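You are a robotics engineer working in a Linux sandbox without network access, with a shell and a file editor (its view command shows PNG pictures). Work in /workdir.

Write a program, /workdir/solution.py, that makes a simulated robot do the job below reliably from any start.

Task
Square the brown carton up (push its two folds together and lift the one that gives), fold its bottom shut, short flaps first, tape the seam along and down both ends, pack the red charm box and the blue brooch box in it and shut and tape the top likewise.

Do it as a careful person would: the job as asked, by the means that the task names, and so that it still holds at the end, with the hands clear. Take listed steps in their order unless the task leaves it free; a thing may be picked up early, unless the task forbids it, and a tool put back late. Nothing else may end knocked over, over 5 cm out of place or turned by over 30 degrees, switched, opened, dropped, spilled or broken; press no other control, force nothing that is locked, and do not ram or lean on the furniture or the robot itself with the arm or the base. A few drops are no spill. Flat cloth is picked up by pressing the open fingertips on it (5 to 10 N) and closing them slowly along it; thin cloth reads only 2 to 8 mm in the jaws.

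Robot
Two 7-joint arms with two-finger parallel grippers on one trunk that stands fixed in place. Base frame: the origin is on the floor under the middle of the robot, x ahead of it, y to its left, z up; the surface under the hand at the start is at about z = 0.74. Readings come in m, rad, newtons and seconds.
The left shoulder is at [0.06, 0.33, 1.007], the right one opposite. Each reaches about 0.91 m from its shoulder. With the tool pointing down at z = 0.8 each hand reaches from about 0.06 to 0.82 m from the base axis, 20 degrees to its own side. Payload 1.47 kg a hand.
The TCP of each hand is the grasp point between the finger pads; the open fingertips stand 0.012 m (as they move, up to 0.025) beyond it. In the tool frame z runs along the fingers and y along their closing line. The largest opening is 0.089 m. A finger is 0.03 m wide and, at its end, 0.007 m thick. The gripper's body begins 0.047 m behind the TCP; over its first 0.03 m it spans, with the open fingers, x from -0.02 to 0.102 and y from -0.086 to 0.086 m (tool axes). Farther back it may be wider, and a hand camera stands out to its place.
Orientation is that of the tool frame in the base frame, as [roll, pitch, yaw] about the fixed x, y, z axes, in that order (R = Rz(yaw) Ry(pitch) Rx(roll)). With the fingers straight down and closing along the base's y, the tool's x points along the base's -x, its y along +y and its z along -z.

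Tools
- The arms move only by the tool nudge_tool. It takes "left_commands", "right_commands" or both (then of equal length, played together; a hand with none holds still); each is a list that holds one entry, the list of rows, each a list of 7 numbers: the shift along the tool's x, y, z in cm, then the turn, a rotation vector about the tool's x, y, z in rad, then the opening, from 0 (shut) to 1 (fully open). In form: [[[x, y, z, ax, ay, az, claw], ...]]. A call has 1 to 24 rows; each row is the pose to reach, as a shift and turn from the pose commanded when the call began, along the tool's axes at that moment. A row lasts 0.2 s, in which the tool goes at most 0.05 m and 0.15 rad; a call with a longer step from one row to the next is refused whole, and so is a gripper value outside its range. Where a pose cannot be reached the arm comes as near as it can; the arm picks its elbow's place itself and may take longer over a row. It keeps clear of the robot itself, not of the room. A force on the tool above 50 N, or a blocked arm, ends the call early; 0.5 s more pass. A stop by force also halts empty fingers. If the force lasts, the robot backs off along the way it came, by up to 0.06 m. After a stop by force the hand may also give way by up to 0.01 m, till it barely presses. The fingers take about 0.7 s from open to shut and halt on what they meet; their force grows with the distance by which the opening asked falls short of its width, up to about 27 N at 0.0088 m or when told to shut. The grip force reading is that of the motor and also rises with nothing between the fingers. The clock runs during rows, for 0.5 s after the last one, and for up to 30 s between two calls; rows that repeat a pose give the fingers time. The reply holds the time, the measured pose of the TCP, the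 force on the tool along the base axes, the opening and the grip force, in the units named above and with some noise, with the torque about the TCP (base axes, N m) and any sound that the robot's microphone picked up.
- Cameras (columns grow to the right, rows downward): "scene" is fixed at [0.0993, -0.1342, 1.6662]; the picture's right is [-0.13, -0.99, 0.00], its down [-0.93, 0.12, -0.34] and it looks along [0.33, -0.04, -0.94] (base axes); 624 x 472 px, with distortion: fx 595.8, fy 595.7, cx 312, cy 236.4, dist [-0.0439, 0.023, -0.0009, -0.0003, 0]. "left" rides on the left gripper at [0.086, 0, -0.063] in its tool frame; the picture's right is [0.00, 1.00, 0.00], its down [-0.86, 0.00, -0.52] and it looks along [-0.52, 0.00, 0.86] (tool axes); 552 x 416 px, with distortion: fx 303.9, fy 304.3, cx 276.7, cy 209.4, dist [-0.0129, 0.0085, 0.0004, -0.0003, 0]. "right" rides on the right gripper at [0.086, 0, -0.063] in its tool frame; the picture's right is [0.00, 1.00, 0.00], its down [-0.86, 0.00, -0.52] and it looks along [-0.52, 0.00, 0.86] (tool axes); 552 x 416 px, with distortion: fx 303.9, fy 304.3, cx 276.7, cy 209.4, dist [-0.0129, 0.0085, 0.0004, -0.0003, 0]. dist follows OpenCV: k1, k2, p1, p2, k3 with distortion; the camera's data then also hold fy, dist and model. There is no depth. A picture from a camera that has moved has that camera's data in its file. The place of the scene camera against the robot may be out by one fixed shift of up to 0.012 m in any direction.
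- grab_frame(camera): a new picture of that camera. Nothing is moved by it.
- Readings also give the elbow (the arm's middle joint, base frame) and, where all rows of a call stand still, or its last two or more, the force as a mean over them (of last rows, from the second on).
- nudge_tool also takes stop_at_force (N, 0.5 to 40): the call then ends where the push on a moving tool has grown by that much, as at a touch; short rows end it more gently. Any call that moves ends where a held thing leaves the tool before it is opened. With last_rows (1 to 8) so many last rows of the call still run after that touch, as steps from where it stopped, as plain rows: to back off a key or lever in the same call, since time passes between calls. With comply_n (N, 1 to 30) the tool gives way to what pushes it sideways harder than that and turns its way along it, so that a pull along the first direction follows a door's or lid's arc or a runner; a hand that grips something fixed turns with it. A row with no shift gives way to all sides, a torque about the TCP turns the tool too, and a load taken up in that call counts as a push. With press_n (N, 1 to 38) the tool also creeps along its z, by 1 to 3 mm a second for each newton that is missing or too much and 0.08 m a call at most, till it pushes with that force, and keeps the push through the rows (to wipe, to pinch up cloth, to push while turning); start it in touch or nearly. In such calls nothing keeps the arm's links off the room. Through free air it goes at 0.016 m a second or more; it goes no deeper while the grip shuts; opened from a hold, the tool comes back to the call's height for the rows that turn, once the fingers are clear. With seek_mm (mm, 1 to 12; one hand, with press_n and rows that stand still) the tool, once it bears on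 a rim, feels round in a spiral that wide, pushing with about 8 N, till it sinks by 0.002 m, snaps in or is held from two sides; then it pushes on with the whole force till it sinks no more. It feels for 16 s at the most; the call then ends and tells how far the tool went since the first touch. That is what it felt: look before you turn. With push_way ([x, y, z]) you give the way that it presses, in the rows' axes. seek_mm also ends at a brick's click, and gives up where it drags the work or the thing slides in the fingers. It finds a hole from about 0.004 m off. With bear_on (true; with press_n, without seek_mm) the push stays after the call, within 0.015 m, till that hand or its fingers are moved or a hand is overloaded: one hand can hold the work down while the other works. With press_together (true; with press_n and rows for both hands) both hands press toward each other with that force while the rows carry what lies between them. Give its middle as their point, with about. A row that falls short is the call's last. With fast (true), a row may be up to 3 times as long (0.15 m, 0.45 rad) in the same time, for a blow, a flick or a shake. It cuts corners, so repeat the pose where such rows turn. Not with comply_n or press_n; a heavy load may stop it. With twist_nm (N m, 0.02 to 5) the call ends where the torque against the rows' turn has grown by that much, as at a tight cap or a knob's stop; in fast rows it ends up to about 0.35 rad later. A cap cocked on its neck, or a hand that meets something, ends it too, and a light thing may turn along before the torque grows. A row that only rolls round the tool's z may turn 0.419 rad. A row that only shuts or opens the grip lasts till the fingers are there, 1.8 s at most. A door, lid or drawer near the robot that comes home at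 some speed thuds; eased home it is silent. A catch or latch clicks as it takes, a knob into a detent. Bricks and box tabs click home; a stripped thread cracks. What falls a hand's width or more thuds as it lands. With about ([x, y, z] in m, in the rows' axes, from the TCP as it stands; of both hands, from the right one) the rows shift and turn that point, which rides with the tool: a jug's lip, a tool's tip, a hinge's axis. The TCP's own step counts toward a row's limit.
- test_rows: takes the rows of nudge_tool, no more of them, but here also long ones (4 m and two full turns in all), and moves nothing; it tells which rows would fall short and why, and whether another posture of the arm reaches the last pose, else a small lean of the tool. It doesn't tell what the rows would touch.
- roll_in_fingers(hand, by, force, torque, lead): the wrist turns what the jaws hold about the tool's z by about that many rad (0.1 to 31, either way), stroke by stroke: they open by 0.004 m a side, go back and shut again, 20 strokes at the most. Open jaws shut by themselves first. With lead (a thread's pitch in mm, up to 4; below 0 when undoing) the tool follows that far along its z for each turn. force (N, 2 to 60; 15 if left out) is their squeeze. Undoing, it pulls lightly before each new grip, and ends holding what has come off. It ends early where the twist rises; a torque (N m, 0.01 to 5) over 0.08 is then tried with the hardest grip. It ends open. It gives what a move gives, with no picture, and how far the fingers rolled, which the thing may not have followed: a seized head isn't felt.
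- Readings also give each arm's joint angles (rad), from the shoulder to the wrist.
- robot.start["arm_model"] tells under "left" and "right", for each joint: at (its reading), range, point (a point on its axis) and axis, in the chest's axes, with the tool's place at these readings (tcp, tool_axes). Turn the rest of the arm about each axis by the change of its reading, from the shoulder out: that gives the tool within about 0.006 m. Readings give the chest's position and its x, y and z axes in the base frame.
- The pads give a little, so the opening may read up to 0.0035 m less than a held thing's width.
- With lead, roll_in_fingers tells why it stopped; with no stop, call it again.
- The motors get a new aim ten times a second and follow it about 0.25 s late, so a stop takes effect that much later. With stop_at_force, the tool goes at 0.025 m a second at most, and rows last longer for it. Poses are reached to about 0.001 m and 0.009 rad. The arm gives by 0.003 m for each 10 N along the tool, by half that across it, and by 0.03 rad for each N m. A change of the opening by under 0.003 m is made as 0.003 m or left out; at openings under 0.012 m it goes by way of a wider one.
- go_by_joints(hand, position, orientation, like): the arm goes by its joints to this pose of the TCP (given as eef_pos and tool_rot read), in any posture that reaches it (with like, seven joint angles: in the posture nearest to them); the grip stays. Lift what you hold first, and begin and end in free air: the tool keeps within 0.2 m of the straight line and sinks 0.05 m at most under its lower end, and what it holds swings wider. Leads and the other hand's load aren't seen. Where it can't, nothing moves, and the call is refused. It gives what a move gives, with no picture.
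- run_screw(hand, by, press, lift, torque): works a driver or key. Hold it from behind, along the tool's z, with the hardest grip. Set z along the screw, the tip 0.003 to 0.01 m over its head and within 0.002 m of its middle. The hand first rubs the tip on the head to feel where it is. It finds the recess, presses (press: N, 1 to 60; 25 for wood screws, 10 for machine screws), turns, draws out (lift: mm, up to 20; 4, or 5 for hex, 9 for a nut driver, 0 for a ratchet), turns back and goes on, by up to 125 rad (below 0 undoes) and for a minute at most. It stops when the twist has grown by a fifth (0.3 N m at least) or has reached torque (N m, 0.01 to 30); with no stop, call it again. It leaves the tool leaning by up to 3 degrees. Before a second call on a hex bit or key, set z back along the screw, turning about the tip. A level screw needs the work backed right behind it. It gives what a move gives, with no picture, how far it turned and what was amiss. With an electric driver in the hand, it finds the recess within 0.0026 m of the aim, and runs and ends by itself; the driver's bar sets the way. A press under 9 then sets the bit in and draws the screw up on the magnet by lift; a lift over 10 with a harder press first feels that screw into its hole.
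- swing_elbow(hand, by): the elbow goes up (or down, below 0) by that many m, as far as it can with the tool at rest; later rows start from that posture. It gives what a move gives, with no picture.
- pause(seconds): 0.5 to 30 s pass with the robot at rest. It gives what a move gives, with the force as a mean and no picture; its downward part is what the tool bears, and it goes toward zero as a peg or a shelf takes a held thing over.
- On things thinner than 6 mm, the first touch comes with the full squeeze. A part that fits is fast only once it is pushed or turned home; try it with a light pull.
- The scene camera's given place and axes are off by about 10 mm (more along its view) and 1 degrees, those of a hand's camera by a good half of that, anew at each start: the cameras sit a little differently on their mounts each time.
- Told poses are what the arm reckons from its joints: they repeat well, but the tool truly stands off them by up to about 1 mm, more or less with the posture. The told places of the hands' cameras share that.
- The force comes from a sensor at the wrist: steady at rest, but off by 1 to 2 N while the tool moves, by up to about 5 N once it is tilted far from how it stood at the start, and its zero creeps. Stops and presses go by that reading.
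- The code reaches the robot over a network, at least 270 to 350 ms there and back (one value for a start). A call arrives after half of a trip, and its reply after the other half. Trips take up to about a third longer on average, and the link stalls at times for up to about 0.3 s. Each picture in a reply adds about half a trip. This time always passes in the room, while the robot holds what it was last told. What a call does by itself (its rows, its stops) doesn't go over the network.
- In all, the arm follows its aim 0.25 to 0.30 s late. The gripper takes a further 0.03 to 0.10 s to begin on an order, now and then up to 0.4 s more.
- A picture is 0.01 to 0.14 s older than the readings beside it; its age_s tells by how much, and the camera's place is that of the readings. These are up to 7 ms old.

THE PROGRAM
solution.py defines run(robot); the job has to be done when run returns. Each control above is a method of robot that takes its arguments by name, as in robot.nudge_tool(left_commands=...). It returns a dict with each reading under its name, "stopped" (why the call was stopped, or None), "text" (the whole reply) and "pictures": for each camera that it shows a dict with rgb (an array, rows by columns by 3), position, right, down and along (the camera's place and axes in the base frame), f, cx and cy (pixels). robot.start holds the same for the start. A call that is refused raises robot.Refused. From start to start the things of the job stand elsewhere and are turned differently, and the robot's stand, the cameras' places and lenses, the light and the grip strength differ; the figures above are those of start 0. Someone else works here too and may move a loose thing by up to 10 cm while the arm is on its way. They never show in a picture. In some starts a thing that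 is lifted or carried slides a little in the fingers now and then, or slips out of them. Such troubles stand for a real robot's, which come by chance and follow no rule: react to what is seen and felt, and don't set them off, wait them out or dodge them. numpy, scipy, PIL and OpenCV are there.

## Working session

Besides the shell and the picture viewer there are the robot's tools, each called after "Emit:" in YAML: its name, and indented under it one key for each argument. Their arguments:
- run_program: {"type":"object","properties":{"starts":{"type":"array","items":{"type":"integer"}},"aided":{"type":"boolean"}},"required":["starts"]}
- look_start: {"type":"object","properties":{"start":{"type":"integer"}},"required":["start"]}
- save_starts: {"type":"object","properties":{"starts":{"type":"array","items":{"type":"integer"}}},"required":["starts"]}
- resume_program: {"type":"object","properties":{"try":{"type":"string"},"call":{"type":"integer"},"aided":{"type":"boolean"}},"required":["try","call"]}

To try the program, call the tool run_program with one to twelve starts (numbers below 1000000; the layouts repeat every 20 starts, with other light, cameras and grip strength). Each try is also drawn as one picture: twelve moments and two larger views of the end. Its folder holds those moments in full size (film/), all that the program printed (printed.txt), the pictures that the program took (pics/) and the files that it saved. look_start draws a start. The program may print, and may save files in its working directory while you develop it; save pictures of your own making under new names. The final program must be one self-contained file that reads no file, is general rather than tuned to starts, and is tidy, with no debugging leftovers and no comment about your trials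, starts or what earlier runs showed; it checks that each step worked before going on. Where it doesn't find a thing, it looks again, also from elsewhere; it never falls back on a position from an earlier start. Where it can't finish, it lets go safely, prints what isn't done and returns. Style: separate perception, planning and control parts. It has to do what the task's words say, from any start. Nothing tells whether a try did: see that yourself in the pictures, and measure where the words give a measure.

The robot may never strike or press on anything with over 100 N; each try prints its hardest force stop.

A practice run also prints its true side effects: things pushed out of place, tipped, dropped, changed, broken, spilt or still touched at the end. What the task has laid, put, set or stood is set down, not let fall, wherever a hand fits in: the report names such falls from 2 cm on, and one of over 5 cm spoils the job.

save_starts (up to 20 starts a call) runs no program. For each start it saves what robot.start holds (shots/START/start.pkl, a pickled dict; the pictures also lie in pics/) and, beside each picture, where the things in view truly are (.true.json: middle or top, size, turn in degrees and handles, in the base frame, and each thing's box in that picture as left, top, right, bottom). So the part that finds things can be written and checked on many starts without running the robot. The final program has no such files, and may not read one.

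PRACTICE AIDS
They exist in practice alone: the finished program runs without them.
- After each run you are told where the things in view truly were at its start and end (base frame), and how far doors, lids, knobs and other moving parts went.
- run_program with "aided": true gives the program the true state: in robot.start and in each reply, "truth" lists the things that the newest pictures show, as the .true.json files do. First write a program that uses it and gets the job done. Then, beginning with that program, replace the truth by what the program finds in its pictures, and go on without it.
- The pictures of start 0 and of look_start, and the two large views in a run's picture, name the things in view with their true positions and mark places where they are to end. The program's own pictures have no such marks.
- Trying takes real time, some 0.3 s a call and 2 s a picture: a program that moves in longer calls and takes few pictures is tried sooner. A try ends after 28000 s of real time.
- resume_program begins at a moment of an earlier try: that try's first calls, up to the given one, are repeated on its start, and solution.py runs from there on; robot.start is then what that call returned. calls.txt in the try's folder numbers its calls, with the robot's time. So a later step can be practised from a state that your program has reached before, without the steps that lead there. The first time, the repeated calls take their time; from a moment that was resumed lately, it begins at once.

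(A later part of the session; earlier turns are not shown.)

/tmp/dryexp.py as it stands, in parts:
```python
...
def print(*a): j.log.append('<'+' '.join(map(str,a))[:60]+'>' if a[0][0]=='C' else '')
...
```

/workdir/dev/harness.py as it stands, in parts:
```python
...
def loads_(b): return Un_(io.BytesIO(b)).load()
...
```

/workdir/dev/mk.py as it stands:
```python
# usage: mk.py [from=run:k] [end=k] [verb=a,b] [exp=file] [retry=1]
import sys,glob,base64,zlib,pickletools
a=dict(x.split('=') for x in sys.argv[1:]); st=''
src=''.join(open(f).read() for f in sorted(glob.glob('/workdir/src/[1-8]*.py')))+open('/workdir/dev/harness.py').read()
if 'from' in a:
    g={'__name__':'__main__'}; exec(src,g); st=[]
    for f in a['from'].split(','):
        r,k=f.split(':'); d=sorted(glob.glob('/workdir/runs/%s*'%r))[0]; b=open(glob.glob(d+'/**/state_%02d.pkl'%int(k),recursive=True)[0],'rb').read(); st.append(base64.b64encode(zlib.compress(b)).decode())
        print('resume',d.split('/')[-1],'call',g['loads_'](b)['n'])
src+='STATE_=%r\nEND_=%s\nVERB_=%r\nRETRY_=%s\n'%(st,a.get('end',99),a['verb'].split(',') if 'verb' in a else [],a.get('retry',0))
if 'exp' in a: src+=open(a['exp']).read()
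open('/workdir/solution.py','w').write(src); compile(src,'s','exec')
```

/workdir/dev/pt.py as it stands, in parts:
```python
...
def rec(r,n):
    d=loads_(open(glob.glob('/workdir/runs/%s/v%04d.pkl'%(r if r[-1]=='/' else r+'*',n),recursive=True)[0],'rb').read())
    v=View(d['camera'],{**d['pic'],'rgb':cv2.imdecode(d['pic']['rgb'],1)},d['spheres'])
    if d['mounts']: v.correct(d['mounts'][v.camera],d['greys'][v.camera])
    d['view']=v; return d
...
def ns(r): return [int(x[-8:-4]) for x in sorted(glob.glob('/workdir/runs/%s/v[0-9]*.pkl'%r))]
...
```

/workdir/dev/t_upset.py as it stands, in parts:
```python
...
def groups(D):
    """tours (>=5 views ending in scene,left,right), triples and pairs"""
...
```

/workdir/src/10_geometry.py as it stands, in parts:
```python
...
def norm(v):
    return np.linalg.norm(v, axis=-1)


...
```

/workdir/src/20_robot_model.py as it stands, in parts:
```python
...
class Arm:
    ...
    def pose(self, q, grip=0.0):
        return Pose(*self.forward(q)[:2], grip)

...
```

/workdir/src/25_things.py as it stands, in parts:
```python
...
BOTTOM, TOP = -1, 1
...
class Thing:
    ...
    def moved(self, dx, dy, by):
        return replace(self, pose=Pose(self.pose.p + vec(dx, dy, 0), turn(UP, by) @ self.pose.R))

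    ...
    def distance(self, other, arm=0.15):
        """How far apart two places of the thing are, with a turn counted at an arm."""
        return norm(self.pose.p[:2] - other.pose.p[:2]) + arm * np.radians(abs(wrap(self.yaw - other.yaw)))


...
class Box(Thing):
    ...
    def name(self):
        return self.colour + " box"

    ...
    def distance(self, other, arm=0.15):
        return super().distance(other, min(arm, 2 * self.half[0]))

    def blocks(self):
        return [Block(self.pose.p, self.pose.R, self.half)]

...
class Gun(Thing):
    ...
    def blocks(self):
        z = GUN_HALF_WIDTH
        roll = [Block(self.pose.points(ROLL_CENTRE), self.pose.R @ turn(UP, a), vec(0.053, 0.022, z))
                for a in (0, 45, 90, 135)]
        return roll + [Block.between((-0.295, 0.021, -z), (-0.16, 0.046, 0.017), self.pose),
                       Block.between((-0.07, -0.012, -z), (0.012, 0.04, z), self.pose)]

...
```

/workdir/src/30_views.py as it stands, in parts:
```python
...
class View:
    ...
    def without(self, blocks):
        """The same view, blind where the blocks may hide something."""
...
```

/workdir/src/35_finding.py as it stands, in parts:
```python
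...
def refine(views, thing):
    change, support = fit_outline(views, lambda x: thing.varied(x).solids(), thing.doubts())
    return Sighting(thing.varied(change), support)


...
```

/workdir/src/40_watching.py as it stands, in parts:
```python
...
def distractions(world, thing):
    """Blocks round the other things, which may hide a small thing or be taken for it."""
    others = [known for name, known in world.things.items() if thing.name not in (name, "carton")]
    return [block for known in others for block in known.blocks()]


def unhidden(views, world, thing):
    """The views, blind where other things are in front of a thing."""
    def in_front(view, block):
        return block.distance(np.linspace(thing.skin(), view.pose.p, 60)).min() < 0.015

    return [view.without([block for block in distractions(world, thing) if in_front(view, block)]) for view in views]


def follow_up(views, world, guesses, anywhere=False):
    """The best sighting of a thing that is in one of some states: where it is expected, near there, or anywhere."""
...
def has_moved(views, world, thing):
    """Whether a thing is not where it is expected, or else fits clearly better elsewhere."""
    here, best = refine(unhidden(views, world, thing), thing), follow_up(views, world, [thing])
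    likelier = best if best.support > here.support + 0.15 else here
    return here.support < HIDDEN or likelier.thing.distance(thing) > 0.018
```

```bash
cd /workdir && cat dev/pt.py && cat dev/harness.py && cat exp/upset2.py && ls runs | tail -30 && nproc
```

```text
exec(open('/workdir/dev/ld.py').read()); exec(open('/workdir/dev/harness.py').read().split('def run(robot)')[0])
def state(r,k): return loads_(open(glob.glob('/workdir/runs/%s/state_%02d.pkl'%(r if r[-1]=='/' else r+'*',k),recursive=True)[0],'rb').read())
def rec(r,n):
    d=loads_(open(glob.glob('/workdir/runs/%s/v%04d.pkl'%(r if r[-1]=='/' else r+'*',n),recursive=True)[0],'rb').read())
    v=View(d['camera'],{**d['pic'],'rgb':cv2.imdecode(d['pic']['rgb'],1)},d['spheres'])
    if d['mounts']: v.correct(d['mounts'][v.camera],d['greys'][v.camera])
    d['view']=v; return d
def draw(v,*things,col=(0,255,0)):
    im=v.rgb.copy()
    for th in things:
        S=th.solids(); V=np.concatenate([s.vertices for s in S]); a,b,sh,n,c=outline(v,S)
        for p in v.project(V[a]*(1-sh)+V[b]*sh): cv2.circle(im,(int(p[0]+.5),int(p[1]+.5)),1,col,-1)
    return im
def ns(r): return [int(x[-8:-4]) for x in sorted(glob.glob('/workdir/runs/%s/v[0-9]*.pkl'%r))]
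def lines(r,*keys): return [(int(l.split('#')[1].split()[0]),l.strip()) for l in open('/workdir/runs/'+r+'/log.txt') if '#' in l and all(k in l for k in keys)]
def runs(p): return [x.split('/')[-1]+'/' for x in sorted(glob.glob('/workdir/runs/%s*'%p))]


# ---------------- dev harness ----------------
import pickle,base64,io,time,traceback,zlib
np.set_printoptions(precision=3,suppress=True,linewidth=200)
G_=globals()
class Pk_(pickle.Pickler):
    def persistent_id(s,o):
        n=getattr(o,'__name__',None)
        return n if isinstance(n,str) and callable(o) and G_.get(n) is o and getattr(o,'__module__','')==G_['Pose'].__module__ else None
class Un_(pickle.Unpickler):
    def persistent_load(s,n): return Held_ if n=='Held' else G_.get(n)
class Held_(tuple):
    def __new__(c,*a): return Held(*a[:2],a[2] if len(a)>2 else 0.55 if a[0].name=="tape gun" else 1.0)
def dumps_(o): b=io.BytesIO(); Pk_(b).dump(o); return b.getvalue()
def loads_(b): return Un_(io.BytesIO(b)).load()
class Proxy_:
    def __init__(s,r,n,extra): s.r=r; s.n=n; s.start={**extra,**r.start}; s.Refused=r.Refused; s.T={}; s.last=s.start; s.live={}
    def __getattr__(s,k):
        def f(**a):
            s.n+=1
            try: rep=getattr(s.r,k)(**a)
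            except s.Refused as e:
                print('   #%d REFUSED'%s.n,k,str(e)[:80],*([a['hand'],vec(*s.last[a['hand']+'_joint angles']),vec(*a['like']),'other',vec(*s.last[other(a['hand'])+'_joint angles'])] if k=='go_by_joints' else [])); raise
            s.last={**s.last,**rep}
            t=rep.get('truth') or []; s.live={x['name']:x for x in (t['things'] if isinstance(t,dict) else t)}; s.T.update(s.live)
            h=[l for l in rep['text'].split('\n') if l.startswith('heard')]
            open('q.txt','a').write('%d %s %s\n'%(s.n,k,' '.join(str(x) for d in SIDES for x in [*s.last[d+'_joint angles'],*s.last[d+'_wrist_force'],s.last[d+'_opening']])))
            odd=[l for l in rep['text'].split('\n') if l and not l.startswith(('left_','right_','clock','chest','heard','stopped','truth')) and k!='grab_frame']
            if odd: open('odd.txt','a').write('%d %s\n'%(s.n,' | '.join(odd)[:400]))
            if rep['stopped'] or (h and set(h[0][6:].replace(',','').split())-{'rip'}): print('   #%d %s'%(s.n,k),(rep['stopped'] or '')[:70],*h)
            return rep
        return f
def angles_(T):
    g=lambda n:'%.0f'%T['brown carton '+n]['now'] if 'brown carton '+n in T else '?'
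    fl=[','.join(g('%s %s flap'%(w,e)) for w in ('left','right','front','back')).replace('-0','0') for e in ('bottom','top')]
    c=T.get('brown carton',{'centre':[0,0]})['centre']
    return 'sk%s %s @%.0f,%.0f'%(g('left wall'),' '.join(e+f for e,f in zip('BT',fl) if set(f)-set('01,?')),c[0]*1000,c[1]*1000)
def err_(th,T):
    n={'carton':'brown carton','red box':'red charm box','blue box':'blue brooch box','tape gun':'red tape gun'}[th.name]
    if n not in T: return '?'
    c=vec(*T[n]['centre'])
    if th.name=='carton':
        w=th.panels()[[6,9]].mean(1); p=w[norm(w-c).argmin()]; dy=wrap(th.yaw-T[n]['yaw'],90)
    elif th.name=='tape gun': p=th.pose.points(vec(-0.1415,0.0505,0)); dy=wrap(th.yaw-T[n]['yaw'])
    else: p=th.pose.p; dy=wrap(th.yaw-T[n]['yaw']+90,180)
    return '%.0f,%.0f,%.0f/%.1f'%(*(p-c)*1000,dy)
def desc_(c): return '%.0f,%.0f,%.0f sk%.0f %s'%(*c.pose.p[:2]*1000,c.yaw,c.skew,','.join('%.0f'%a for a in c.flaps[c.upper_end]) if c.upper_end else '')
def save_(job,k):
    if not job.world: return
    s=dict(k=k,clock=job.hands.reading['clock'],n=job.hands.robot.n,job={a:getattr(job,a) for a in vars(job) if a not in('hands','planner','eyes','mover','worker','views','approach','troubles')},
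           hands={a:getattr(job.hands,a) for a in('aim','load')},eyes={a:getattr(job.eyes,a) for a in('mounts','greys')},
           mover={a:getattr(job.mover,a) for a in('standing_by',)},random=job.planner.random,
           extra={a:job.hands.robot.start[a] for a in('arm_model','chest position','chest axes')})
    open('state_%02d.pkl'%k,'wb').write(dumps_(s))
def spy_(job,R):
    view0=job.hands.view; log=[]
    def view(camera,pic):
        hulls=[job.hands.arms[s].hull(job.hands.joints(s),hand_spheres(job.hands.pose(s).grip)) for s in SIDES]
        d={**pic,'rgb':cv2.imencode('.png',np.asarray(pic['rgb'],np.uint8))[1]}
        rec=dict(n=R.n,camera=camera,pic=d,spheres=np.concatenate([np.c_[c,r] for c,r in hulls]),T=dict(R.live),world=job.world,held=job.held,tools={s:job.hands.pose(s) for s in SIDES},mounts=job.eyes.mounts,greys=job.eyes.greys)
        open('v%04d.pkl'%R.n,'wb').write(dumps_(rec)); return view0(camera,pic)
    job.hands.view=view
    def wrapg(name,fmt):
        f=G_[name]
        def g(*a,**k):
            r=f(*a,**k); m=fmt(r,*a,**k)
            if m: print('   #%d'%R.n,m)
            return r
        G_[name]=g
    def seen(r,*a,**k):
        if __import__('sys')._getframe(2).f_code.co_name=='close_in': return 'last %s s%.2f d%.0f'%(r.thing.name,r.support,r.thing.distance(a[2][0])*1000)
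        if r.thing.name=='carton': return 'see %s s%.2f err %s | %s'%(desc_(r.thing),r.support,err_(r.thing,R.T),angles_(R.T) if R.T else '')
        if r.support<enough_support(r.thing)+0.1 or r.thing.distance(a[2][0])>0.006: return 'see %s s%.2f err %s up %s at %s %.0f'%(r.thing.name,r.support,err_(r.thing,R.T),r.thing.pose.R[2].round(1),r.thing.pose.p[:2],r.thing.yaw)
    wrapg('follow_up',seen)
    wrapg('tape_shown',lambda r,v,c,e=0:'tape %d %s'%(e,''.join({True:'y',False:'N',None:'?'}[x] for x in r)))
    wrapg('refine_held',lambda r,v,th,pinch:'held %s s%.2f d %s %s err %s'%(th.name,r.support,(th.pose.inverse().carry(r.thing.pose).p*1000).round(0),np.degrees(to_rotvec(th.pose.R.T@r.thing.pose.R)).round(1),err_(r.thing,R.T)))
    ap=job.approach
    def approach(name,planning):
        t0=time.time(); plan,paths=ap(name,planning); th=job.world.things[name]
        print('   #%d at %s cost %.2f %s err %s %s'%(R.n,name,plan.cost,{s[0]:t.choice for s,t in plan.tracks.items() if len(str(t.choice))<50},err_(th,R.T),'-> '+desc_(plan.goal) if isinstance(plan.goal,Carton) else '')); return plan,paths
    job.approach=approach
    be=job.hands.bear
    def bear(ways,force,unloaded,give):
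        n=R.n; p={s:job.hands.aim[s].p for s in ways}; r=be(ways,force,unloaded,give); s=list(ways)[0]
        print('     #%d bear %s %.1f/%.1f in %d by %.0f o%.1f %s'%(R.n,s[0],r,force,R.n-n,(job.hands.aim[s].p-p[s])@ways[s]*1000,job.hands.opening(s)*1000,'rip%d'%job.hands.heard.count('rip') if s in job.held else '')); return r
    job.hands.bear=bear
    if VERB_:
        pl=job.worker.play
        def play(paths,*st,**k):
            if len(st)>1 and any(x+'*' in VERB_ for x in st):
                for x in st: play(paths,x,**k)
                return
            if st[0]+'*' in VERB_:
                for i in range(len(next(iter(paths.values()))[st[0]])): play({s:{st[0]+'.':[p[st[0]][i]]} for s,p in paths.items()},st[0]+'.',**k)
                return
            try: return pl(paths,*st,**k)
            finally:
                H=job.hands
                if st[-1] in VERB_ or st[-1][-1]==".": print('     #%d %s'%(R.n,st[-1]),*('%s F%s e%s o%.1f'%(s[0],H.force(s).round(1),((H.pose(s).p-H.aim[s].p)*1000).round(0),H.opening(s)*1000) for s in paths),angles_(R.T) if R.T else '')
        job.worker.play=play
def run(robot):
    import builtins
    def print_(*a):
        with open('log.txt','a') as f: builtins.print(*a,file=f)
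        if str(a[0])[:4] in('Coul','Not ','FAIL','end '): builtins.print(' '.join(map(str,a))[:600 if a[0][:4]=='FAIL' else 130])
    G_['print']=print_
    S=min((loads_(zlib.decompress(base64.b64decode(s))) for s in STATE_),key=lambda S:abs(S.get('clock',0)-robot.start['clock'])) if STATE_ else None
    R=Proxy_(robot,S['n'] if S else 0,S['extra'] if S else {}); job=Job(R); k0=0
    if S:
        k0=S['k']; vars(job).update(S['job']); vars(job.hands).update(S['hands']); vars(job.eyes).update(S['eyes']); vars(job.mover).update(S['mover']); job.planner.random=S['random']; job.adopt(job.world)
        for d,h in job.held.items(): job.mover.cares[d]=carrying_cares(h.grasp,job.world.table)
        if S['job'].get('gun_home'): job.homes['tape gun']=S['job']['gun_home']
    spy_(job,R); t0=time.time()
    if 'PRE_' in G_: PRE_(job,R)
    if 'EXP_' in G_: return EXP_(job,R)
    for k,(name,step) in enumerate(job.steps()):
        if k<k0: continue
        if k: save_(job,k)
        if k>=END_: break
        print('[%d] %s #%d t=%.0f real %.0f cpu %.0f'%(k,name,R.n,job.hands.reading['clock'],time.time()-t0,time.process_time()))
        try:
            if hasattr(job,'attempt') and RETRY_:
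                if not job.attempt(name,step): job.give_up(); break
            else: step()
        except Exception as e:
            print('FAIL #%d'%R.n,repr(e) if isinstance(e,Setback) else traceback.format_exc()[-900:]); break
    else: save_(job,17)
    print('end #%d t=%.0f real %.0f'%(R.n,job.hands.reading['clock'],time.time()-t0))
def PRE_(job,R):
    pack0=job.pack; done=set(); v=int(round(R.start['left_eef_pos'][0]*1e4))%4
    want=dict(zip(('red','blue'),(('end','side'),('side','down'),('down','end'),('side','side'))[v])); print('Could: variant',want)
    def tr(c): return {k:v for k,v in R.T[{'red':'red charm box','blue':'blue brooch box'}[c]].items() if k in('centre','yaw','tilt')}
    def tilt(a,b,half,camera,lean):
        grip=2*half[0]/JAW_SPAN
        grasp=tip_at(vec(0,*np.maximum(0.002,half[1:]-0.022)),frame(leaning(-Y,lean),Y*camera),grip)
        def hand(t,lift=0.0):
            Rr=turn(X,90*t); return glide(a,b,t).carry(Pose(UP*(np.abs(Rr[2])@half+lift),Rr)).carry(grasp).gripping(grip-0.004/JAW_SPAN)
        ar,fr=hand(0).gripping(1.0),hand(1).gripping(1.0)
        return dict(hover=[ar.shifted(UP*0.08)],near=[ar],carry=[hand(t,0.01) for t in np.linspace(0,1,9)],down=[hand(1)],release=[fr],leave=[fr.shifted(UP*0.08)])
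    def planning(turns,order,goal):
        def plan(box):
            T=job.tactics; P=[]
            for tu in turns:
                for by in (0,40,-40,80,-80):
                    there=box.moved(0,0,tu+by); g=goal(there)
                    if job.world.room_around(g)>0.01: P.append(T.one_handed(box,lambda seen,tu=tu,there=there:partial(tilt,seen.moved(0,0,tu),there,seen.half[order]),list(itertools.product(BOTH_WAYS,(30,45,60))),g,seeds=8))
            return cheapest(P)
        return plan
    def upset(c):
        n=c+' box'
        job.set_right(n,planning((90,-90),[1,0,2],lambda t:Box.lying(c,0,True).placed(t.pose.p,t.yaw+180))); job.review(n); print('STOOD',tr(c),job.world.things[n].on_end,err_(job.world.things[n],R.T))
        if want[c]=='down': job.set_right(n,planning((180,),[0,1,2],lambda t:Box.lying(c,-1).placed(t.pose.p,t.yaw+90)))
        if want[c]=='side': job.set_right(n,planning((90,-90),[1,0,2],lambda t:Box.lying(c,0).placed(t.pose.p,t.yaw+90)))
    def pack(c):
        if c not in done:
            done.add(c); n=c+' box'; old=job.world.things[n]; upset(c)
            del job.world.things[n]; job.lost[n]=old; job.recover(); print('UPSET #%d'%R.n,c,want[c],tr(c))
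        return pack0(c)
    type(job).pack=lambda s,c:pack(c)
    f0=G_['follow_up']
    def fu(*a,**k):
        r=f0(*a,**k); t=r.thing
        if isinstance(t,Box) and t.colour in done: print('      box',t.colour,t.upper_side,t.on_end,'s%.2f'%r.support,err_(t,R.T))
        return r
    G_['follow_up']=fu
086_start100
086_start102
086_start103
086_start107
086_start112
086_start113
086_start115
086_start116
086_start136
086_start139
086_start97
086_start98
088_start103
089_start103
090_start103
091_start103
092_start140
092_start141
092_start142
092_start144
092_start145
092_start146
092_start147
092_start148
093_start142
093_start144
093_start145
093_start146
093_start147
093_start149
2
```

```bash
cd /workdir && cat > dev/t_unhid.py <<'EOF'
exec(open('/workdir/dev/t_upset.py').read())
TN={'tape gun':'red tape gun','red box':'red charm box','blue box':'blue brooch box'}
def old_unhidden(views, world, thing):
    return [v.without(distractions(world,thing)) for v in views]
for r in sys.argv[1:]:
    N=ns(r); meta=[]
    for n in N:
        d=loads_(open('/workdir/runs/%s/v%04d.pkl'%(r,n),'rb').read()); meta.append(dict(n=n,camera=d['camera'],held=d['held'],world=d['world'],tools=d['tools']))
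    o=[]
    for g in groups(meta):
        if len(g)!=2 or g[0]['camera']!='scene' or not g[0]['world'] or g[1]['held']: continue
        W=g[1]['world']; tool=g[1]['tools'][g[1]['camera']]
        c=[t for t in W.things.values() if t.name!='carton' and min(b.distance(tool.p) for b in t.blocks())<0.1 and t.upper_side>0]
        if not c: continue
        t=min(c,key=lambda t:min(b.distance(tool.p) for b in t.blocks()))
        V=[rec(r+'/',d['n'])['view'] for d in g]
        a=refine(old_unhidden(V,W,t),t); b=refine(unhidden(V,W,t),t)
        o.append('%s %.0f>%.0f d%.0f>%.0f%s'%(t.name[0],a.support*100,b.support*100,a.thing.distance(t)*1000,b.thing.distance(t)*1000,' MOVED'*int(has_moved(V,W,t))))
    print(r,' | '.join(o),flush=True)
EOF
(python3 dev/t_unhid.py 093_start142 093_start144 093_start145 093_start146 093_start147 093_start149 092_start140 092_start141 092_start148 > /tmp/a.txt 2>&1 &) ; ls -d runs/062* ; python3 dev/t_unhid.py $(cd runs; ls -d 062*) 2>&1 | tail -14; cat /tmp/a.txt
```

```text
runs/062_start42
runs/062_start44
runs/062_start45
runs/062_start46
runs/062_start47
runs/062_start48
runs/062_start50
runs/062_start52
runs/062_start53
runs/062_start55
runs/062_start60
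runs/062_start61
062_start42 t 82>82 d7>7 | t 62>62 d5>5 | r 97>97 d1>1 | r 97>97 d1>1 | r 95>95 d3>3 | r 95>95 d1>1 | b 80>80 d1>1 | t 83>83 d8>8 | t 60>60 d4>4
062_start44 t 79>79 d1>1 | t 62>62 d7>7 | r 85>85 d4>4 | r 82>82 d2>2 | b 88>88 d4>4 | b 54>54 d1>1 | t 78>78 d1>1 | t 62>62 d7>7
062_start45 t 76>76 d3>3 | t 43>43 d2>2 | r 100>100 d4>4 | r 93>93 d1>1 | b 100>100 d2>2 | b 100>100 d1>1 | t 75>75 d4>4 | t 43>43 d2>2
062_start46 t 86>86 d3>3 | t 59>59 d10>10 | r 100>100 d2>2 | r 93>93 d2>2 | b 100>100 d2>2 | b 92>92 d0>0 | t 85>85 d3>3 | t 60>60 d10>10
062_start47 t 85>85 d2>2 | t 60>60 d3>3 | r 100>100 d2>2 | r 89>89 d2>2 | b 97>97 d3>3 | b 57>57 d1>1 | t 85>85 d3>3 | t 57>57 d1>1
062_start48 t 73>73 d2>2 | t 34>34 d1>1 | r 100>100 d1>1 | r 80>80 d2>2 | b 98>98 d2>2 | b 72>71 d0>0 | t 77>77 d2>2 | t 39>39 d2>2
062_start50 t 76>76 d3>3 | t 55>55 d5>5 | r 100>100 d2>2 | r 0>0 d0>0 MOVED | r 100>100 d2>2 | r 78>78 d1>1 | b 100>100 d1>1 | b 75>57 d1>1 | t 77>77 d7>7 | t 58>58 d5>5
062_start52 t 76>76 d4>4 | t 49>49 d3>3 | r 85>85 d3>3 | r 76>76 d4>4 | b 80>80 d4>4 | b 58>52 d1>1 | t 74>74 d3>3 | t 43>43 d6>6
062_start53 t 85>85 d2>2 | t 55>55 d3>3 | r 87>87 d2>2 | r 89>89 d0>0 | b 100>100 d3>3 | b 85>87 d1>1 | t 87>87 d5>5 | t 59>59 d4>4
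062_start55 t 84>84 d4>4 | t 51>51 d2>2 | r 86>86 d2>2 | r 75>75 d4>4 | b 93>93 d2>2 | b 62>62 d2>2 | t 85>85 d4>4 | t 51>51 d2>2
062_start60 t 87>87 d2>2 | t 58>58 d5>5 | r 85>85 d2>2 | r 91>91 d0>0 | b 97>97 d4>4 | b 75>67 d2>2 | t 88>88 d1>1 | t 59>59 d4>4
062_start61 t 84>84 d3>3 | t 50>50 d1>1 | t 83>83 d2>2 | t 51>51 d1>1 | r 100>100 d1>1 | r 75>75 d1>1 | b 98>98 d2>2 | b 62>62 d1>1 | t 85>85 d3>3 | t 48>48 d1>1
093_start142 t 86>86 d1>1 | t 53>53 d3>3 | r 100>100 d3>3 | r 93>93 d2>2 | r 100>100 d2>2 | r 100>100 d1>1 | b 100>100 d5>5 | b 83>83 d3>3 | b 100>100 d3>3 | b 100>100 d0>0 | t 86>86 d1>1 | t 54>54 d3>3
093_start144 t 87>87 d2>2 | t 56>56 d4>4 | t 87>87 d2>2 | t 60>60 d4>4 | r 86>86 d2>2 | r 65>65 d2>2 | r 87>87 d1>1 | r 82>82 d1>1 | b 100>100 d0>0 | b 60>60 d1>1 | t 79>79 d2>2 | t 55>54 d5>8
093_start145 t 89>89 d2>2 | t 71>71 d3>3 | r 100>100 d2>2 | r 76>76 d2>2
093_start146 t 86>86 d5>5 | t 54>54 d4>4 | r 100>100 d2>2 | r 87>87 d1>1
093_start147 t 67>67 d2>2 | t 42>42 d7>7 | r 88>88 d4>4 | r 73>73 d2>2
093_start149 t 90>90 d2>2 | t 52>52 d5>5 | r 100>100 d1>1 | r 100>100 d1>1 | b 95>95 d4>4 | r 100>100 d5>5 | r 100>100 d1>1 | b 99>99 d2>2 | b 80>80 d1>1
092_start140 
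092_start141 
092_start148 
```

```bash
cd /workdir && cat > dev/t_flat.py <<'EOF'
exec(open('/workdir/dev/t_upset.py').read())
for r in sys.argv[1:]:
    N=ns(r); meta=[]
    for n in N:
        d=loads_(open('/workdir/runs/%s/v%04d.pkl'%(r,n),'rb').read()); meta.append(dict(n=n,camera=d['camera'],held=d['held'],world=d['world'],tools=d['tools']))
    o=[]
    G=[g for g in groups(meta) if len(g)==3 and g[0]['camera']=='scene' and g[0]['world'] and not g[1]['held'] and len(g[0]['world'].boxes)==2 and g[0]['world'].things['carton'].upper_end==TOP and all(b.upper_side>0 for b in g[0]['world'].boxes)]
    for g in G[:1]:
        W=g[1]['world']; V=[rec(r+'/',d['n'])['view'] for d in g]
        for t in W.boxes:
            s=follow_up(V,W,[t.moved(0.1,0.05,40)],True); u=s.thing; e=norm(u.pose.p-t.pose.p)*1000
            o.append('%s %s s%.0f e%.0f'%(t.colour,'ok' if u.upper_side==1 else '!!%d%s'%(u.upper_side,'e'*u.on_end),s.support*100,e))
    print(r,' | '.join(o),flush=True)
EOF
(python3 dev/t_flat.py 093_start142 093_start144 093_start145 093_start146 093_start147 093_start149 $(cd runs; ls -d 052* | head -12) > /tmp/a.txt 2>&1 &) ; python3 dev/t_flat.py $(cd runs; ls -d 062*) 2>&1 | tail -14; sleep 20; cat /tmp/a.txt | tail -25
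```

```text
062_start42 red ok s100 e1 | blue ok s100 e1
062_start44 red ok s100 e0 | blue ok s95 e0
062_start45 red ok s97 e0 | blue ok s83 e0
062_start46 red ok s100 e0 | blue ok s99 e0
062_start47 red ok s100 e0 | blue ok s100 e0
062_start48 red ok s100 e0 | blue ok s85 e0
062_start50 red ok s100 e0 | blue ok s100 e1
062_start52 red ok s100 e1 | blue ok s97 e0
062_start53 red ok s100 e0 | blue ok s99 e1
062_start55 red ok s97 e0 | blue ok s84 e6
062_start60 red ok s100 e0 | blue ok s87 e0
062_start61 red ok s100 e0 | blue ok s100 e0
093_start142 red ok s100 e0 | blue ok s96 e1
093_start144 red ok s100 e0 | blue ok s97 e0
093_start145 red ok s100 e0 | blue ok s95 e0
093_start146 red ok s100 e0 | blue ok s97 e0
093_start147 red ok s100 e0 | blue ok s97 e0
093_start149 red ok s100 e0 | blue ok s98 e0
052_start11 red ok s100 e1 | blue ok s100 e0
052_start14 red ok s93 e0 | blue ok s76 e0
052_start15 
052_start17 red ok s100 e0 | blue ok s94 e1
052_start18 red ok s100 e0 | blue ok s100 e0
052_start19 red ok s100 e0 | blue ok s98 e0
052_start20 red ok s100 e0 | blue ok s97 e0
052_start21 red ok s100 e0 | blue ok s94 e0
052_start23 red ok s99 e0 | blue ok s83 e0
052_start24 red ok s100 e0 | blue ok s94 e0
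052_start32 red ok s100 e0 | blue ok s99 e0
052_start6 blue ok s73 e3 | red ok s99 e0
```

```bash
cd /workdir && cp -r src bak/src_094 && python3 dev/mk.py retry=1 exp=exp/upset2.py && wc -l solution.py
```

```text
3020 solution.py
```

Emit:
run_program:
  starts: [142,145,146,147,149,148]
  aided: true

```text
start 142: the program ran to its end; ended at 1451 s after 799 calls; force stops 0; side effects: none; picture: runs/094_start142/film.png
truly, at the start (base frame, m): brown carton middle [0.363, -0.117, 0.742], turned -71.0 degrees; red charm box middle [0.615, 0.036, 0.755], turned 85.0 degrees; brown carton inside top [0.321, -0.131, 0.818], turned -71.0 degrees; blue brooch box middle [0.484, 0.072, 0.757], turned -131.0 degrees; brown carton back wall middle [0.412, -0.259, 0.751], turned to 178.0 degrees (shut 90.0, open 0.0); brown carton back bottom flap middle [0.327, -0.287, 0.751], turned to 0.0 degrees (shut 90.0, open 0.0); brown carton left top flap middle [0.434, -0.061, 0.748], turned to 0.0 degrees (shut 90.0, open 0.0); brown carton back top flap middle [0.496, -0.23, 0.751], turned to 0.0 degrees (shut 90.0, open 0.0); brown carton front top flap middle [0.447, -0.088, 0.742], turned to 0.0 degrees (shut 90.0, open 0.0); brown carton left wall middle [0.354, -0.088, 0.748], turned to 2.0 degrees (shut 90.0, open 0.0); brown carton front bottom flap middle [0.279, -0.145, 0.742], turned to 0.0 degrees (shut 90.0, open 0.0); brown carton left bottom flap middle [0.273, -0.116, 0.748], turned to 0.0 degrees (shut 90.0, open 0.0); red tape gun middle [0.389, -0.503, 0.769], turned -1.0 degrees; carton leaflet middle [0.713, -0.245, 0.873], turned -94.0 degrees
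truly, at the end (base frame, m): brown carton middle [0.342, -0.075, 0.792], turned 47.0 degrees; brown carton right top flap middle [0.448, -0.076, 0.839], turned to 89.9 degrees (shut 90.0, open 0.0); brown carton front top flap middle [0.37, -0.101, 0.843], turned to 90.2 degrees (shut 90.0, open 0.0); red tape gun middle [0.381, -0.504, 0.769], turned 3.0 degrees; brown carton back top flap middle [0.431, -0.149, 0.843], turned to 90.2 degrees (shut 90.0, open 0.0); brown carton right wall middle [0.473, -0.047, 0.792], turned to 87.4 degrees (shut 90.0, open 0.0); brown carton left top flap middle [0.353, -0.174, 0.839], turned to 89.9 degrees (shut 90.0, open 0.0)
truly, parts that move: brown carton back wall turns from 90 (shut) to 0 (open) degrees: 178 at the start, 45 to 178 on the way, 92.6 at the end; brown carton back bottom flap turns from 90 (shut) to 0 (open) degrees: 0 at the start, -2.4 to 90.5 on the way, 90 at the end; brown carton left top flap turns from 90 (shut) to 0 (open) degrees: 0 at the start, 0 to 118.6 on the way, 89.9 at the end; brown carton back top flap turns from 90 (shut) to 0 (open) degrees: 0 at the start, -2.3 to 90.3 on the way, 90.2 at the end; brown carton front top flap turns from 90 (shut) to 0 (open) degrees: 0 at the start, -1.2 to 90.7 on the way, 90.2 at the end; brown carton left wall turns from 90 (shut) to 0 (open) degrees: 2 at the start, 2 to 135 on the way, 87.4 at the end; brown carton front bottom flap turns from 90 (shut) to 0 (open) degrees: 0 at the start, -1.2 to 90.7 on the way, 90 at the end; brown carton left bottom flap turns from 90 (shut) to 0 (open) degrees: 0 at the start, 0 to 121.3 on the way, 89.7 at the end
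Could: variant {'red': 'side', 'blue': 'down'}
Could not pack the blue box yet: the hands have no room at the blue box
Could not pack the blue box yet: stopped in row 8 (left hand): the held thing left the tool; the commanded pose is now the measure
Could not put the tape gun back yet: stopped in row 1 (right hand): the held thing left the tool; the commanded pose is now the me
end #799 t=1449 real 1979

start 145: the program ran to its end; ended at 1322 s after 745 calls; force stops 0; side effects: none; picture: runs/094_start145/film.png
truly, at the start (base frame, m): brown carton middle [0.524, 0.029, 0.742], turned -59.0 degrees; red charm box middle [0.627, 0.24, 0.755], turned 77.0 degrees; brown carton inside top [0.486, 0.006, 0.818], turned -59.0 degrees; blue brooch box middle [0.431, 0.202, 0.757], turned -111.0 degrees; brown carton back bottom flap middle [0.524, -0.145, 0.751], turned to 0.0 degrees (shut 90.0, open 0.0); brown carton front bottom flap middle [0.448, -0.016, 0.742], turned to 0.0 degrees (shut 90.0, open 0.0); brown carton left bottom flap middle [0.436, 0.012, 0.748], turned to 0.0 degrees (shut 90.0, open 0.0); brown carton back wall middle [0.601, -0.1, 0.751], turned to 178.0 degrees (shut 90.0, open 0.0); brown carton left wall middle [0.509, 0.055, 0.748], turned to 2.0 degrees (shut 90.0, open 0.0); brown carton left top flap middle [0.582, 0.098, 0.748], turned to 0.0 degrees (shut 90.0, open 0.0); brown carton back top flap middle [0.677, -0.055, 0.751], turned to 0.0 degrees (shut 90.0, open 0.0); brown carton front top flap middle [0.601, 0.074, 0.742], turned to 0.0 degrees (shut 90.0, open 0.0); red tape gun middle [0.563, -0.372, 0.769], turned 6.0 degrees
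truly, at the end (base frame, m): brown carton middle [0.574, 0.095, 0.792], turned -12.0 degrees; brown carton left top flap middle [0.494, 0.034, 0.839], turned to 90.0 degrees (shut 90.0, open 0.0); brown carton front top flap middle [0.566, 0.057, 0.843], turned to 90.3 degrees (shut 90.0, open 0.0); brown carton left wall middle [0.456, 0.041, 0.792], turned to 87.4 degrees (shut 90.0, open 0.0)
truly, parts that move: brown carton back bottom flap turns from 90 (shut) to 0 (open) degrees: 0 at the start, -0.6 to 90.7 on the way, 90.1 at the end; brown carton front bottom flap turns from 90 (shut) to 0 (open) degrees: 0 at the start, -2.4 to 90.3 on the way, 90.1 at the end; brown carton left bottom flap turns from 90 (shut) to 0 (open) degrees: 0 at the start, 0 to 126.6 on the way, 89.9 at the end; brown carton back wall turns from 90 (shut) to 0 (open) degrees: 178 at the start, 45 to 178 on the way, 92.6 at the end; brown carton left wall turns from 90 (shut) to 0 (open) degrees: 2 at the start, 2 to 135 on the way, 87.4 at the end; brown carton left top flap turns from 90 (shut) to 0 (open) degrees: 0 at the start, 0 to 128.1 on the way, 90 at the end; brown carton back top flap turns from 90 (shut) to 0 (open) degrees: 0 at the start, -2.3 to 90.3 on the way, 90.3 at the end; brown carton front top flap turns from 90 (shut) to 0 (open) degrees: 0 at the start, 0 to 90.3 on the way, 90.3 at the end
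Could: variant {'red': 'down', 'blue': 'end'}
Could not pack the red box yet: the red box has moved
Could not pack the blue box yet: the left arm did not get through: stopped (left hand): the held thing left the tool; the commande
end #745 t=1321 real 1798

start 146: the program ran to its end; ended at 1264 s after 698 calls; force stops 0; side effects: none; picture: runs/094_start146/film.png
truly, at the start (base frame, m): brown carton middle [0.494, -0.018, 0.742], turned -98.0 degrees; red charm box middle [0.604, 0.224, 0.755], turned 6.0 degrees; brown carton inside top [0.45, -0.012, 0.818], turned -98.0 degrees; blue brooch box middle [0.35, 0.183, 0.757], turned -128.0 degrees; brown carton back bottom flap middle [0.386, -0.155, 0.751], turned to 0.0 degrees (shut 90.0, open 0.0); brown carton back wall middle [0.474, -0.167, 0.751], turned to 178.0 degrees (shut 90.0, open 0.0); brown carton front bottom flap middle [0.406, -0.006, 0.742], turned to 0.0 degrees (shut 90.0, open 0.0); brown carton left bottom flap middle [0.414, 0.023, 0.748], turned to 0.0 degrees (shut 90.0, open 0.0); brown carton left wall middle [0.498, 0.012, 0.748], turned to 2.0 degrees (shut 90.0, open 0.0); brown carton back top flap middle [0.562, -0.178, 0.751], turned to 0.0 degrees (shut 90.0, open 0.0); brown carton front top flap middle [0.582, -0.03, 0.742], turned to 0.0 degrees (shut 90.0, open 0.0); brown carton left top flap middle [0.582, 0.0, 0.748], turned to 0.0 degrees (shut 90.0, open 0.0); red tape gun middle [0.499, -0.37, 0.769], turned 9.0 degrees
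truly, at the end (base frame, m): brown carton middle [0.462, -0.106, 0.792], turned 29.0 degrees; brown carton left top flap middle [0.442, -0.204, 0.839], turned to 89.9 degrees (shut 90.0, open 0.0); brown carton back top flap middle [0.524, -0.203, 0.843], turned to 90.2 degrees (shut 90.0, open 0.0); brown carton left wall middle [0.409, -0.224, 0.792], turned to 87.4 degrees (shut 90.0, open 0.0); red tape gun middle [0.498, -0.37, 0.769], turned 11.0 degrees; brown carton front top flap middle [0.48, -0.139, 0.843], turned to 90.2 degrees (shut 90.0, open 0.0)
truly, parts that move: brown carton back bottom flap turns from 90 (shut) to 0 (open) degrees: 0 at the start, -0.2 to 90.7 on the way, 90.1 at the end; brown carton back wall turns from 90 (shut) to 0 (open) degrees: 178 at the start, 45 to 178 on the way, 92.6 at the end; brown carton front bottom flap turns from 90 (shut) to 0 (open) degrees: 0 at the start, -2.3 to 90.3 on the way, 90.1 at the end; brown carton left bottom flap turns from 90 (shut) to 0 (open) degrees: 0 at the start, 0 to 124.3 on the way, 89.9 at the end; brown carton left wall turns from 90 (shut) to 0 (open) degrees: 2 at the start, 2 to 135 on the way, 87.4 at the end; brown carton back top flap turns from 90 (shut) to 0 (open) degrees: 0 at the start, -1.7 to 90.3 on the way, 90.2 at the end; brown carton front top flap turns from 90 (shut) to 0 (open) degrees: 0 at the start, 0 to 90.3 on the way, 90.2 at the end; brown carton left top flap turns from 90 (shut) to 0 (open) degrees: 0 at the start, 0 to 127.6 on the way, 89.9 at the end
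Could: variant {'red': 'end', 'blue': 'side'}
Could not pack the blue box yet: the hands have no room at the blue box
end #698 t=1262 real 1755

start 147: the program ran to its end; ended at 1523 s after 852 calls; force stops 0; side effects: none; picture: runs/094_start147/film.png
truly, at the start (base frame, m): brown carton middle [0.53, -0.108, 0.742], turned -94.0 degrees; red charm box middle [0.533, 0.141, 0.755], turned 62.0 degrees; brown carton inside top [0.485, -0.104, 0.818], turned -94.0 degrees; blue brooch box middle [0.403, 0.087, 0.757], turned 12.0 degrees; brown carton back bottom flap middle [0.431, -0.251, 0.751], turned to 0.0 degrees (shut 90.0, open 0.0); brown carton front bottom flap middle [0.441, -0.101, 0.742], turned to 0.0 degrees (shut 90.0, open 0.0); brown carton left bottom flap middle [0.447, -0.071, 0.748], turned to 0.0 degrees (shut 90.0, open 0.0); brown carton back wall middle [0.519, -0.257, 0.751], turned to 178.0 degrees (shut 90.0, open 0.0); brown carton right bottom flap middle [0.432, -0.281, 0.744], turned to -0.0 degrees (shut 90.0, open 0.0); brown carton left wall middle [0.532, -0.078, 0.748], turned to 2.0 degrees (shut 90.0, open 0.0); brown carton right wall middle [0.517, -0.287, 0.744], turned to 2.0 degrees (shut 90.0, open 0.0); brown carton back top flap middle [0.608, -0.264, 0.751], turned to 0.0 degrees (shut 90.0, open 0.0); brown carton left top flap middle [0.617, -0.084, 0.748], turned to 0.0 degrees (shut 90.0, open 0.0); brown carton front top flap middle [0.619, -0.114, 0.742], turned to 0.0 degrees (shut 90.0, open 0.0); brown carton right top flap middle [0.602, -0.293, 0.744], turned to -0.0 degrees (shut 90.0, open 0.0); carton leaflet middle [0.778, -0.107, 0.873], turned -80.0 degrees
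truly, at the end (base frame, m): brown carton middle [0.537, -0.252, 0.792], turned -151.0 degrees; brown carton right top flap middle [0.436, -0.219, 0.839], turned to 90.0 degrees (shut 90.0, open 0.0); brown carton front top flap middle [0.518, -0.219, 0.843], turned to 90.3 degrees (shut 90.0, open 0.0)
truly, parts that move: brown carton back bottom flap turns from 90 (shut) to 0 (open) degrees: 0 at the start, -1.1 to 90.7 on the way, 90.1 at the end; brown carton front bottom flap turns from 90 (shut) to 0 (open) degrees: 0 at the start, -2.5 to 90.3 on the way, 90 at the end; brown carton left bottom flap turns from 90 (shut) to 0 (open) degrees: 0 at the start, 0 to 128.2 on the way, 89.7 at the end; brown carton back wall turns from 90 (shut) to 0 (open) degrees: 178 at the start, 45 to 178 on the way, 92.4 at the end; brown carton right bottom flap turns from 90 (shut) to 0 (open) degrees: -0 at the start, -0 to 126.3 on the way, 89.9 at the end; brown carton left wall turns from 90 (shut) to 0 (open) degrees: 2 at the start, 2 to 135 on the way, 87.6 at the end; brown carton right wall turns from 90 (shut) to 0 (open) degrees: 2 at the start, 2 to 135 on the way, 87.6 at the end; brown carton back top flap turns from 90 (shut) to 0 (open) degrees: 0 at the start, 0 to 90.5 on the way, 90.3 at the end
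Could: variant {'red': 'side', 'blue': 'side'}
end #852 t=1521 real 1993

start 149: the program ran to its end; ended at 1419 s after 792 calls; force stops 0; side effects: none; picture: runs/094_start149/film.png
truly, at the start (base frame, m): brown carton middle [0.436, -0.104, 0.742], turned -100.0 degrees; red charm box middle [0.484, 0.108, 0.755], turned -163.0 degrees; brown carton inside top [0.392, -0.096, 0.818], turned -100.0 degrees; blue brooch box middle [0.372, 0.112, 0.757], turned 60.0 degrees; brown carton back top flap middle [0.496, -0.268, 0.751], turned to 0.0 degrees (shut 90.0, open 0.0); brown carton back wall middle [0.409, -0.252, 0.751], turned to 178.0 degrees (shut 90.0, open 0.0); brown carton back bottom flap middle [0.321, -0.236, 0.751], turned to 0.0 degrees (shut 90.0, open 0.0); brown carton front top flap middle [0.523, -0.12, 0.742], turned to 0.0 degrees (shut 90.0, open 0.0); brown carton left top flap middle [0.525, -0.09, 0.748], turned to 0.0 degrees (shut 90.0, open 0.0); red tape gun middle [0.502, -0.469, 0.769], turned 12.0 degrees; brown carton left wall middle [0.441, -0.075, 0.748], turned to 2.0 degrees (shut 90.0, open 0.0); brown carton front bottom flap middle [0.348, -0.089, 0.742], turned to 0.0 degrees (shut 90.0, open 0.0); brown carton left bottom flap middle [0.357, -0.06, 0.748], turned to 0.0 degrees (shut 90.0, open 0.0); carton leaflet middle [0.764, -0.152, 0.873], turned -83.0 degrees
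truly, at the end (base frame, m): brown carton middle [0.442, -0.06, 0.792], turned 35.0 degrees; brown carton front top flap middle [0.465, -0.091, 0.843], turned to 90.3 degrees (shut 90.0, open 0.0); red tape gun middle [0.498, -0.473, 0.769], turned 17.0 degrees; brown carton right top flap middle [0.547, -0.082, 0.839], turned to 90.0 degrees (shut 90.0, open 0.0)
truly, parts that move: brown carton back top flap turns from 90 (shut) to 0 (open) degrees: 0 at the start, -2.3 to 90.3 on the way, 90.3 at the end; brown carton back wall turns from 90 (shut) to 0 (open) degrees: 178 at the start, 45 to 178 on the way, 92.6 at the end; brown carton back bottom flap turns from 90 (shut) to 0 (open) degrees: 0 at the start, -2.3 to 90.3 on the way, 90.1 at the end; brown carton front top flap turns from 90 (shut) to 0 (open) degrees: 0 at the start, -0.9 to 90.7 on the way, 90.3 at the end; brown carton left top flap turns from 90 (shut) to 0 (open) degrees: 0 at the start, 0 to 128.1 on the way, 90 at the end; brown carton left wall turns from 90 (shut) to 0 (open) degrees: 2 at the start, 2 to 135 on the way, 87.4 at the end; brown carton front bottom flap turns from 90 (shut) to 0 (open) degrees: 0 at the start, -0.8 to 90.7 on the way, 90.1 at the end; brown carton left bottom flap turns from 90 (shut) to 0 (open) degrees: 0 at the start, 0 to 128.3 on the way, 89.9 at the end
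Could: variant {'red': 'down', 'blue': 'end'}
Could not pack the red box yet: the hands have no room at the red box
end #792 t=1417 real 1899

start 148: the program ran to its end; ended at 1307 s after 747 calls; force stops 0; side effects: none; picture: runs/094_start148/film.png
truly, at the start (base frame, m): brown carton middle [0.466, -0.007, 0.742], turned -120.0 degrees; red charm box middle [0.63, 0.189, 0.755], turned -105.0 degrees; brown carton inside top [0.428, 0.016, 0.818], turned -120.0 degrees; blue brooch box middle [0.429, 0.218, 0.757], turned -57.0 degrees; brown carton back wall middle [0.39, -0.136, 0.751], turned to 178.0 degrees (shut 90.0, open 0.0); brown carton back bottom flap middle [0.314, -0.091, 0.751], turned to 0.0 degrees (shut 90.0, open 0.0); brown carton back top flap middle [0.467, -0.181, 0.751], turned to 0.0 degrees (shut 90.0, open 0.0); brown carton front bottom flap middle [0.39, 0.038, 0.742], turned to 0.0 degrees (shut 90.0, open 0.0); brown carton left wall middle [0.482, 0.019, 0.748], turned to 2.0 degrees (shut 90.0, open 0.0); brown carton left bottom flap middle [0.408, 0.062, 0.748], turned to 0.0 degrees (shut 90.0, open 0.0); brown carton front top flap middle [0.543, -0.052, 0.742], turned to 0.0 degrees (shut 90.0, open 0.0); brown carton left top flap middle [0.555, -0.024, 0.748], turned to 0.0 degrees (shut 90.0, open 0.0); red tape gun middle [0.451, -0.38, 0.769], turned 4.0 degrees; carton leaflet middle [0.754, -0.138, 0.873], turned -90.0 degrees
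truly, at the end (base frame, m): brown carton middle [0.443, -0.092, 0.792], turned -129.0 degrees; brown carton left top flap middle [0.425, 0.007, 0.839], turned to 90.0 degrees (shut 90.0, open 0.0); brown carton back top flap middle [0.349, -0.024, 0.843], turned to 90.3 degrees (shut 90.0, open 0.0); red tape gun middle [0.445, -0.383, 0.769], turned 6.0 degrees; brown carton left wall middle [0.448, 0.037, 0.792], turned to 87.4 degrees (shut 90.0, open 0.0)
truly, parts that move: brown carton back wall turns from 90 (shut) to 0 (open) degrees: 178 at the start, 45 to 178 on the way, 92.6 at the end; brown carton back bottom flap turns from 90 (shut) to 0 (open) degrees: 0 at the start, -2.3 to 90.7 on the way, 90.1 at the end; brown carton back top flap turns from 90 (shut) to 0 (open) degrees: 0 at the start, -2.2 to 90.7 on the way, 90.3 at the end; brown carton front bottom flap turns from 90 (shut) to 0 (open) degrees: 0 at the start, -0.7 to 90.3 on the way, 90 at the end; brown carton left wall turns from 90 (shut) to 0 (open) degrees: 2 at the start, 2 to 135 on the way, 87.4 at the end; brown carton left bottom flap turns from 90 (shut) to 0 (open) degrees: 0 at the start, 0 to 129.4 on the way, 89.7 at the end; brown carton front top flap turns from 90 (shut) to 0 (open) degrees: 0 at the start, -0.2 to 90.3 on the way, 90.3 at the end; brown carton left top flap turns from 90 (shut) to 0 (open) degrees: 0 at the start, 0 to 117.4 on the way, 90 at the end
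Could: variant {'red': 'side', 'blue': 'side'}
end #747 t=1305 real 1789
```

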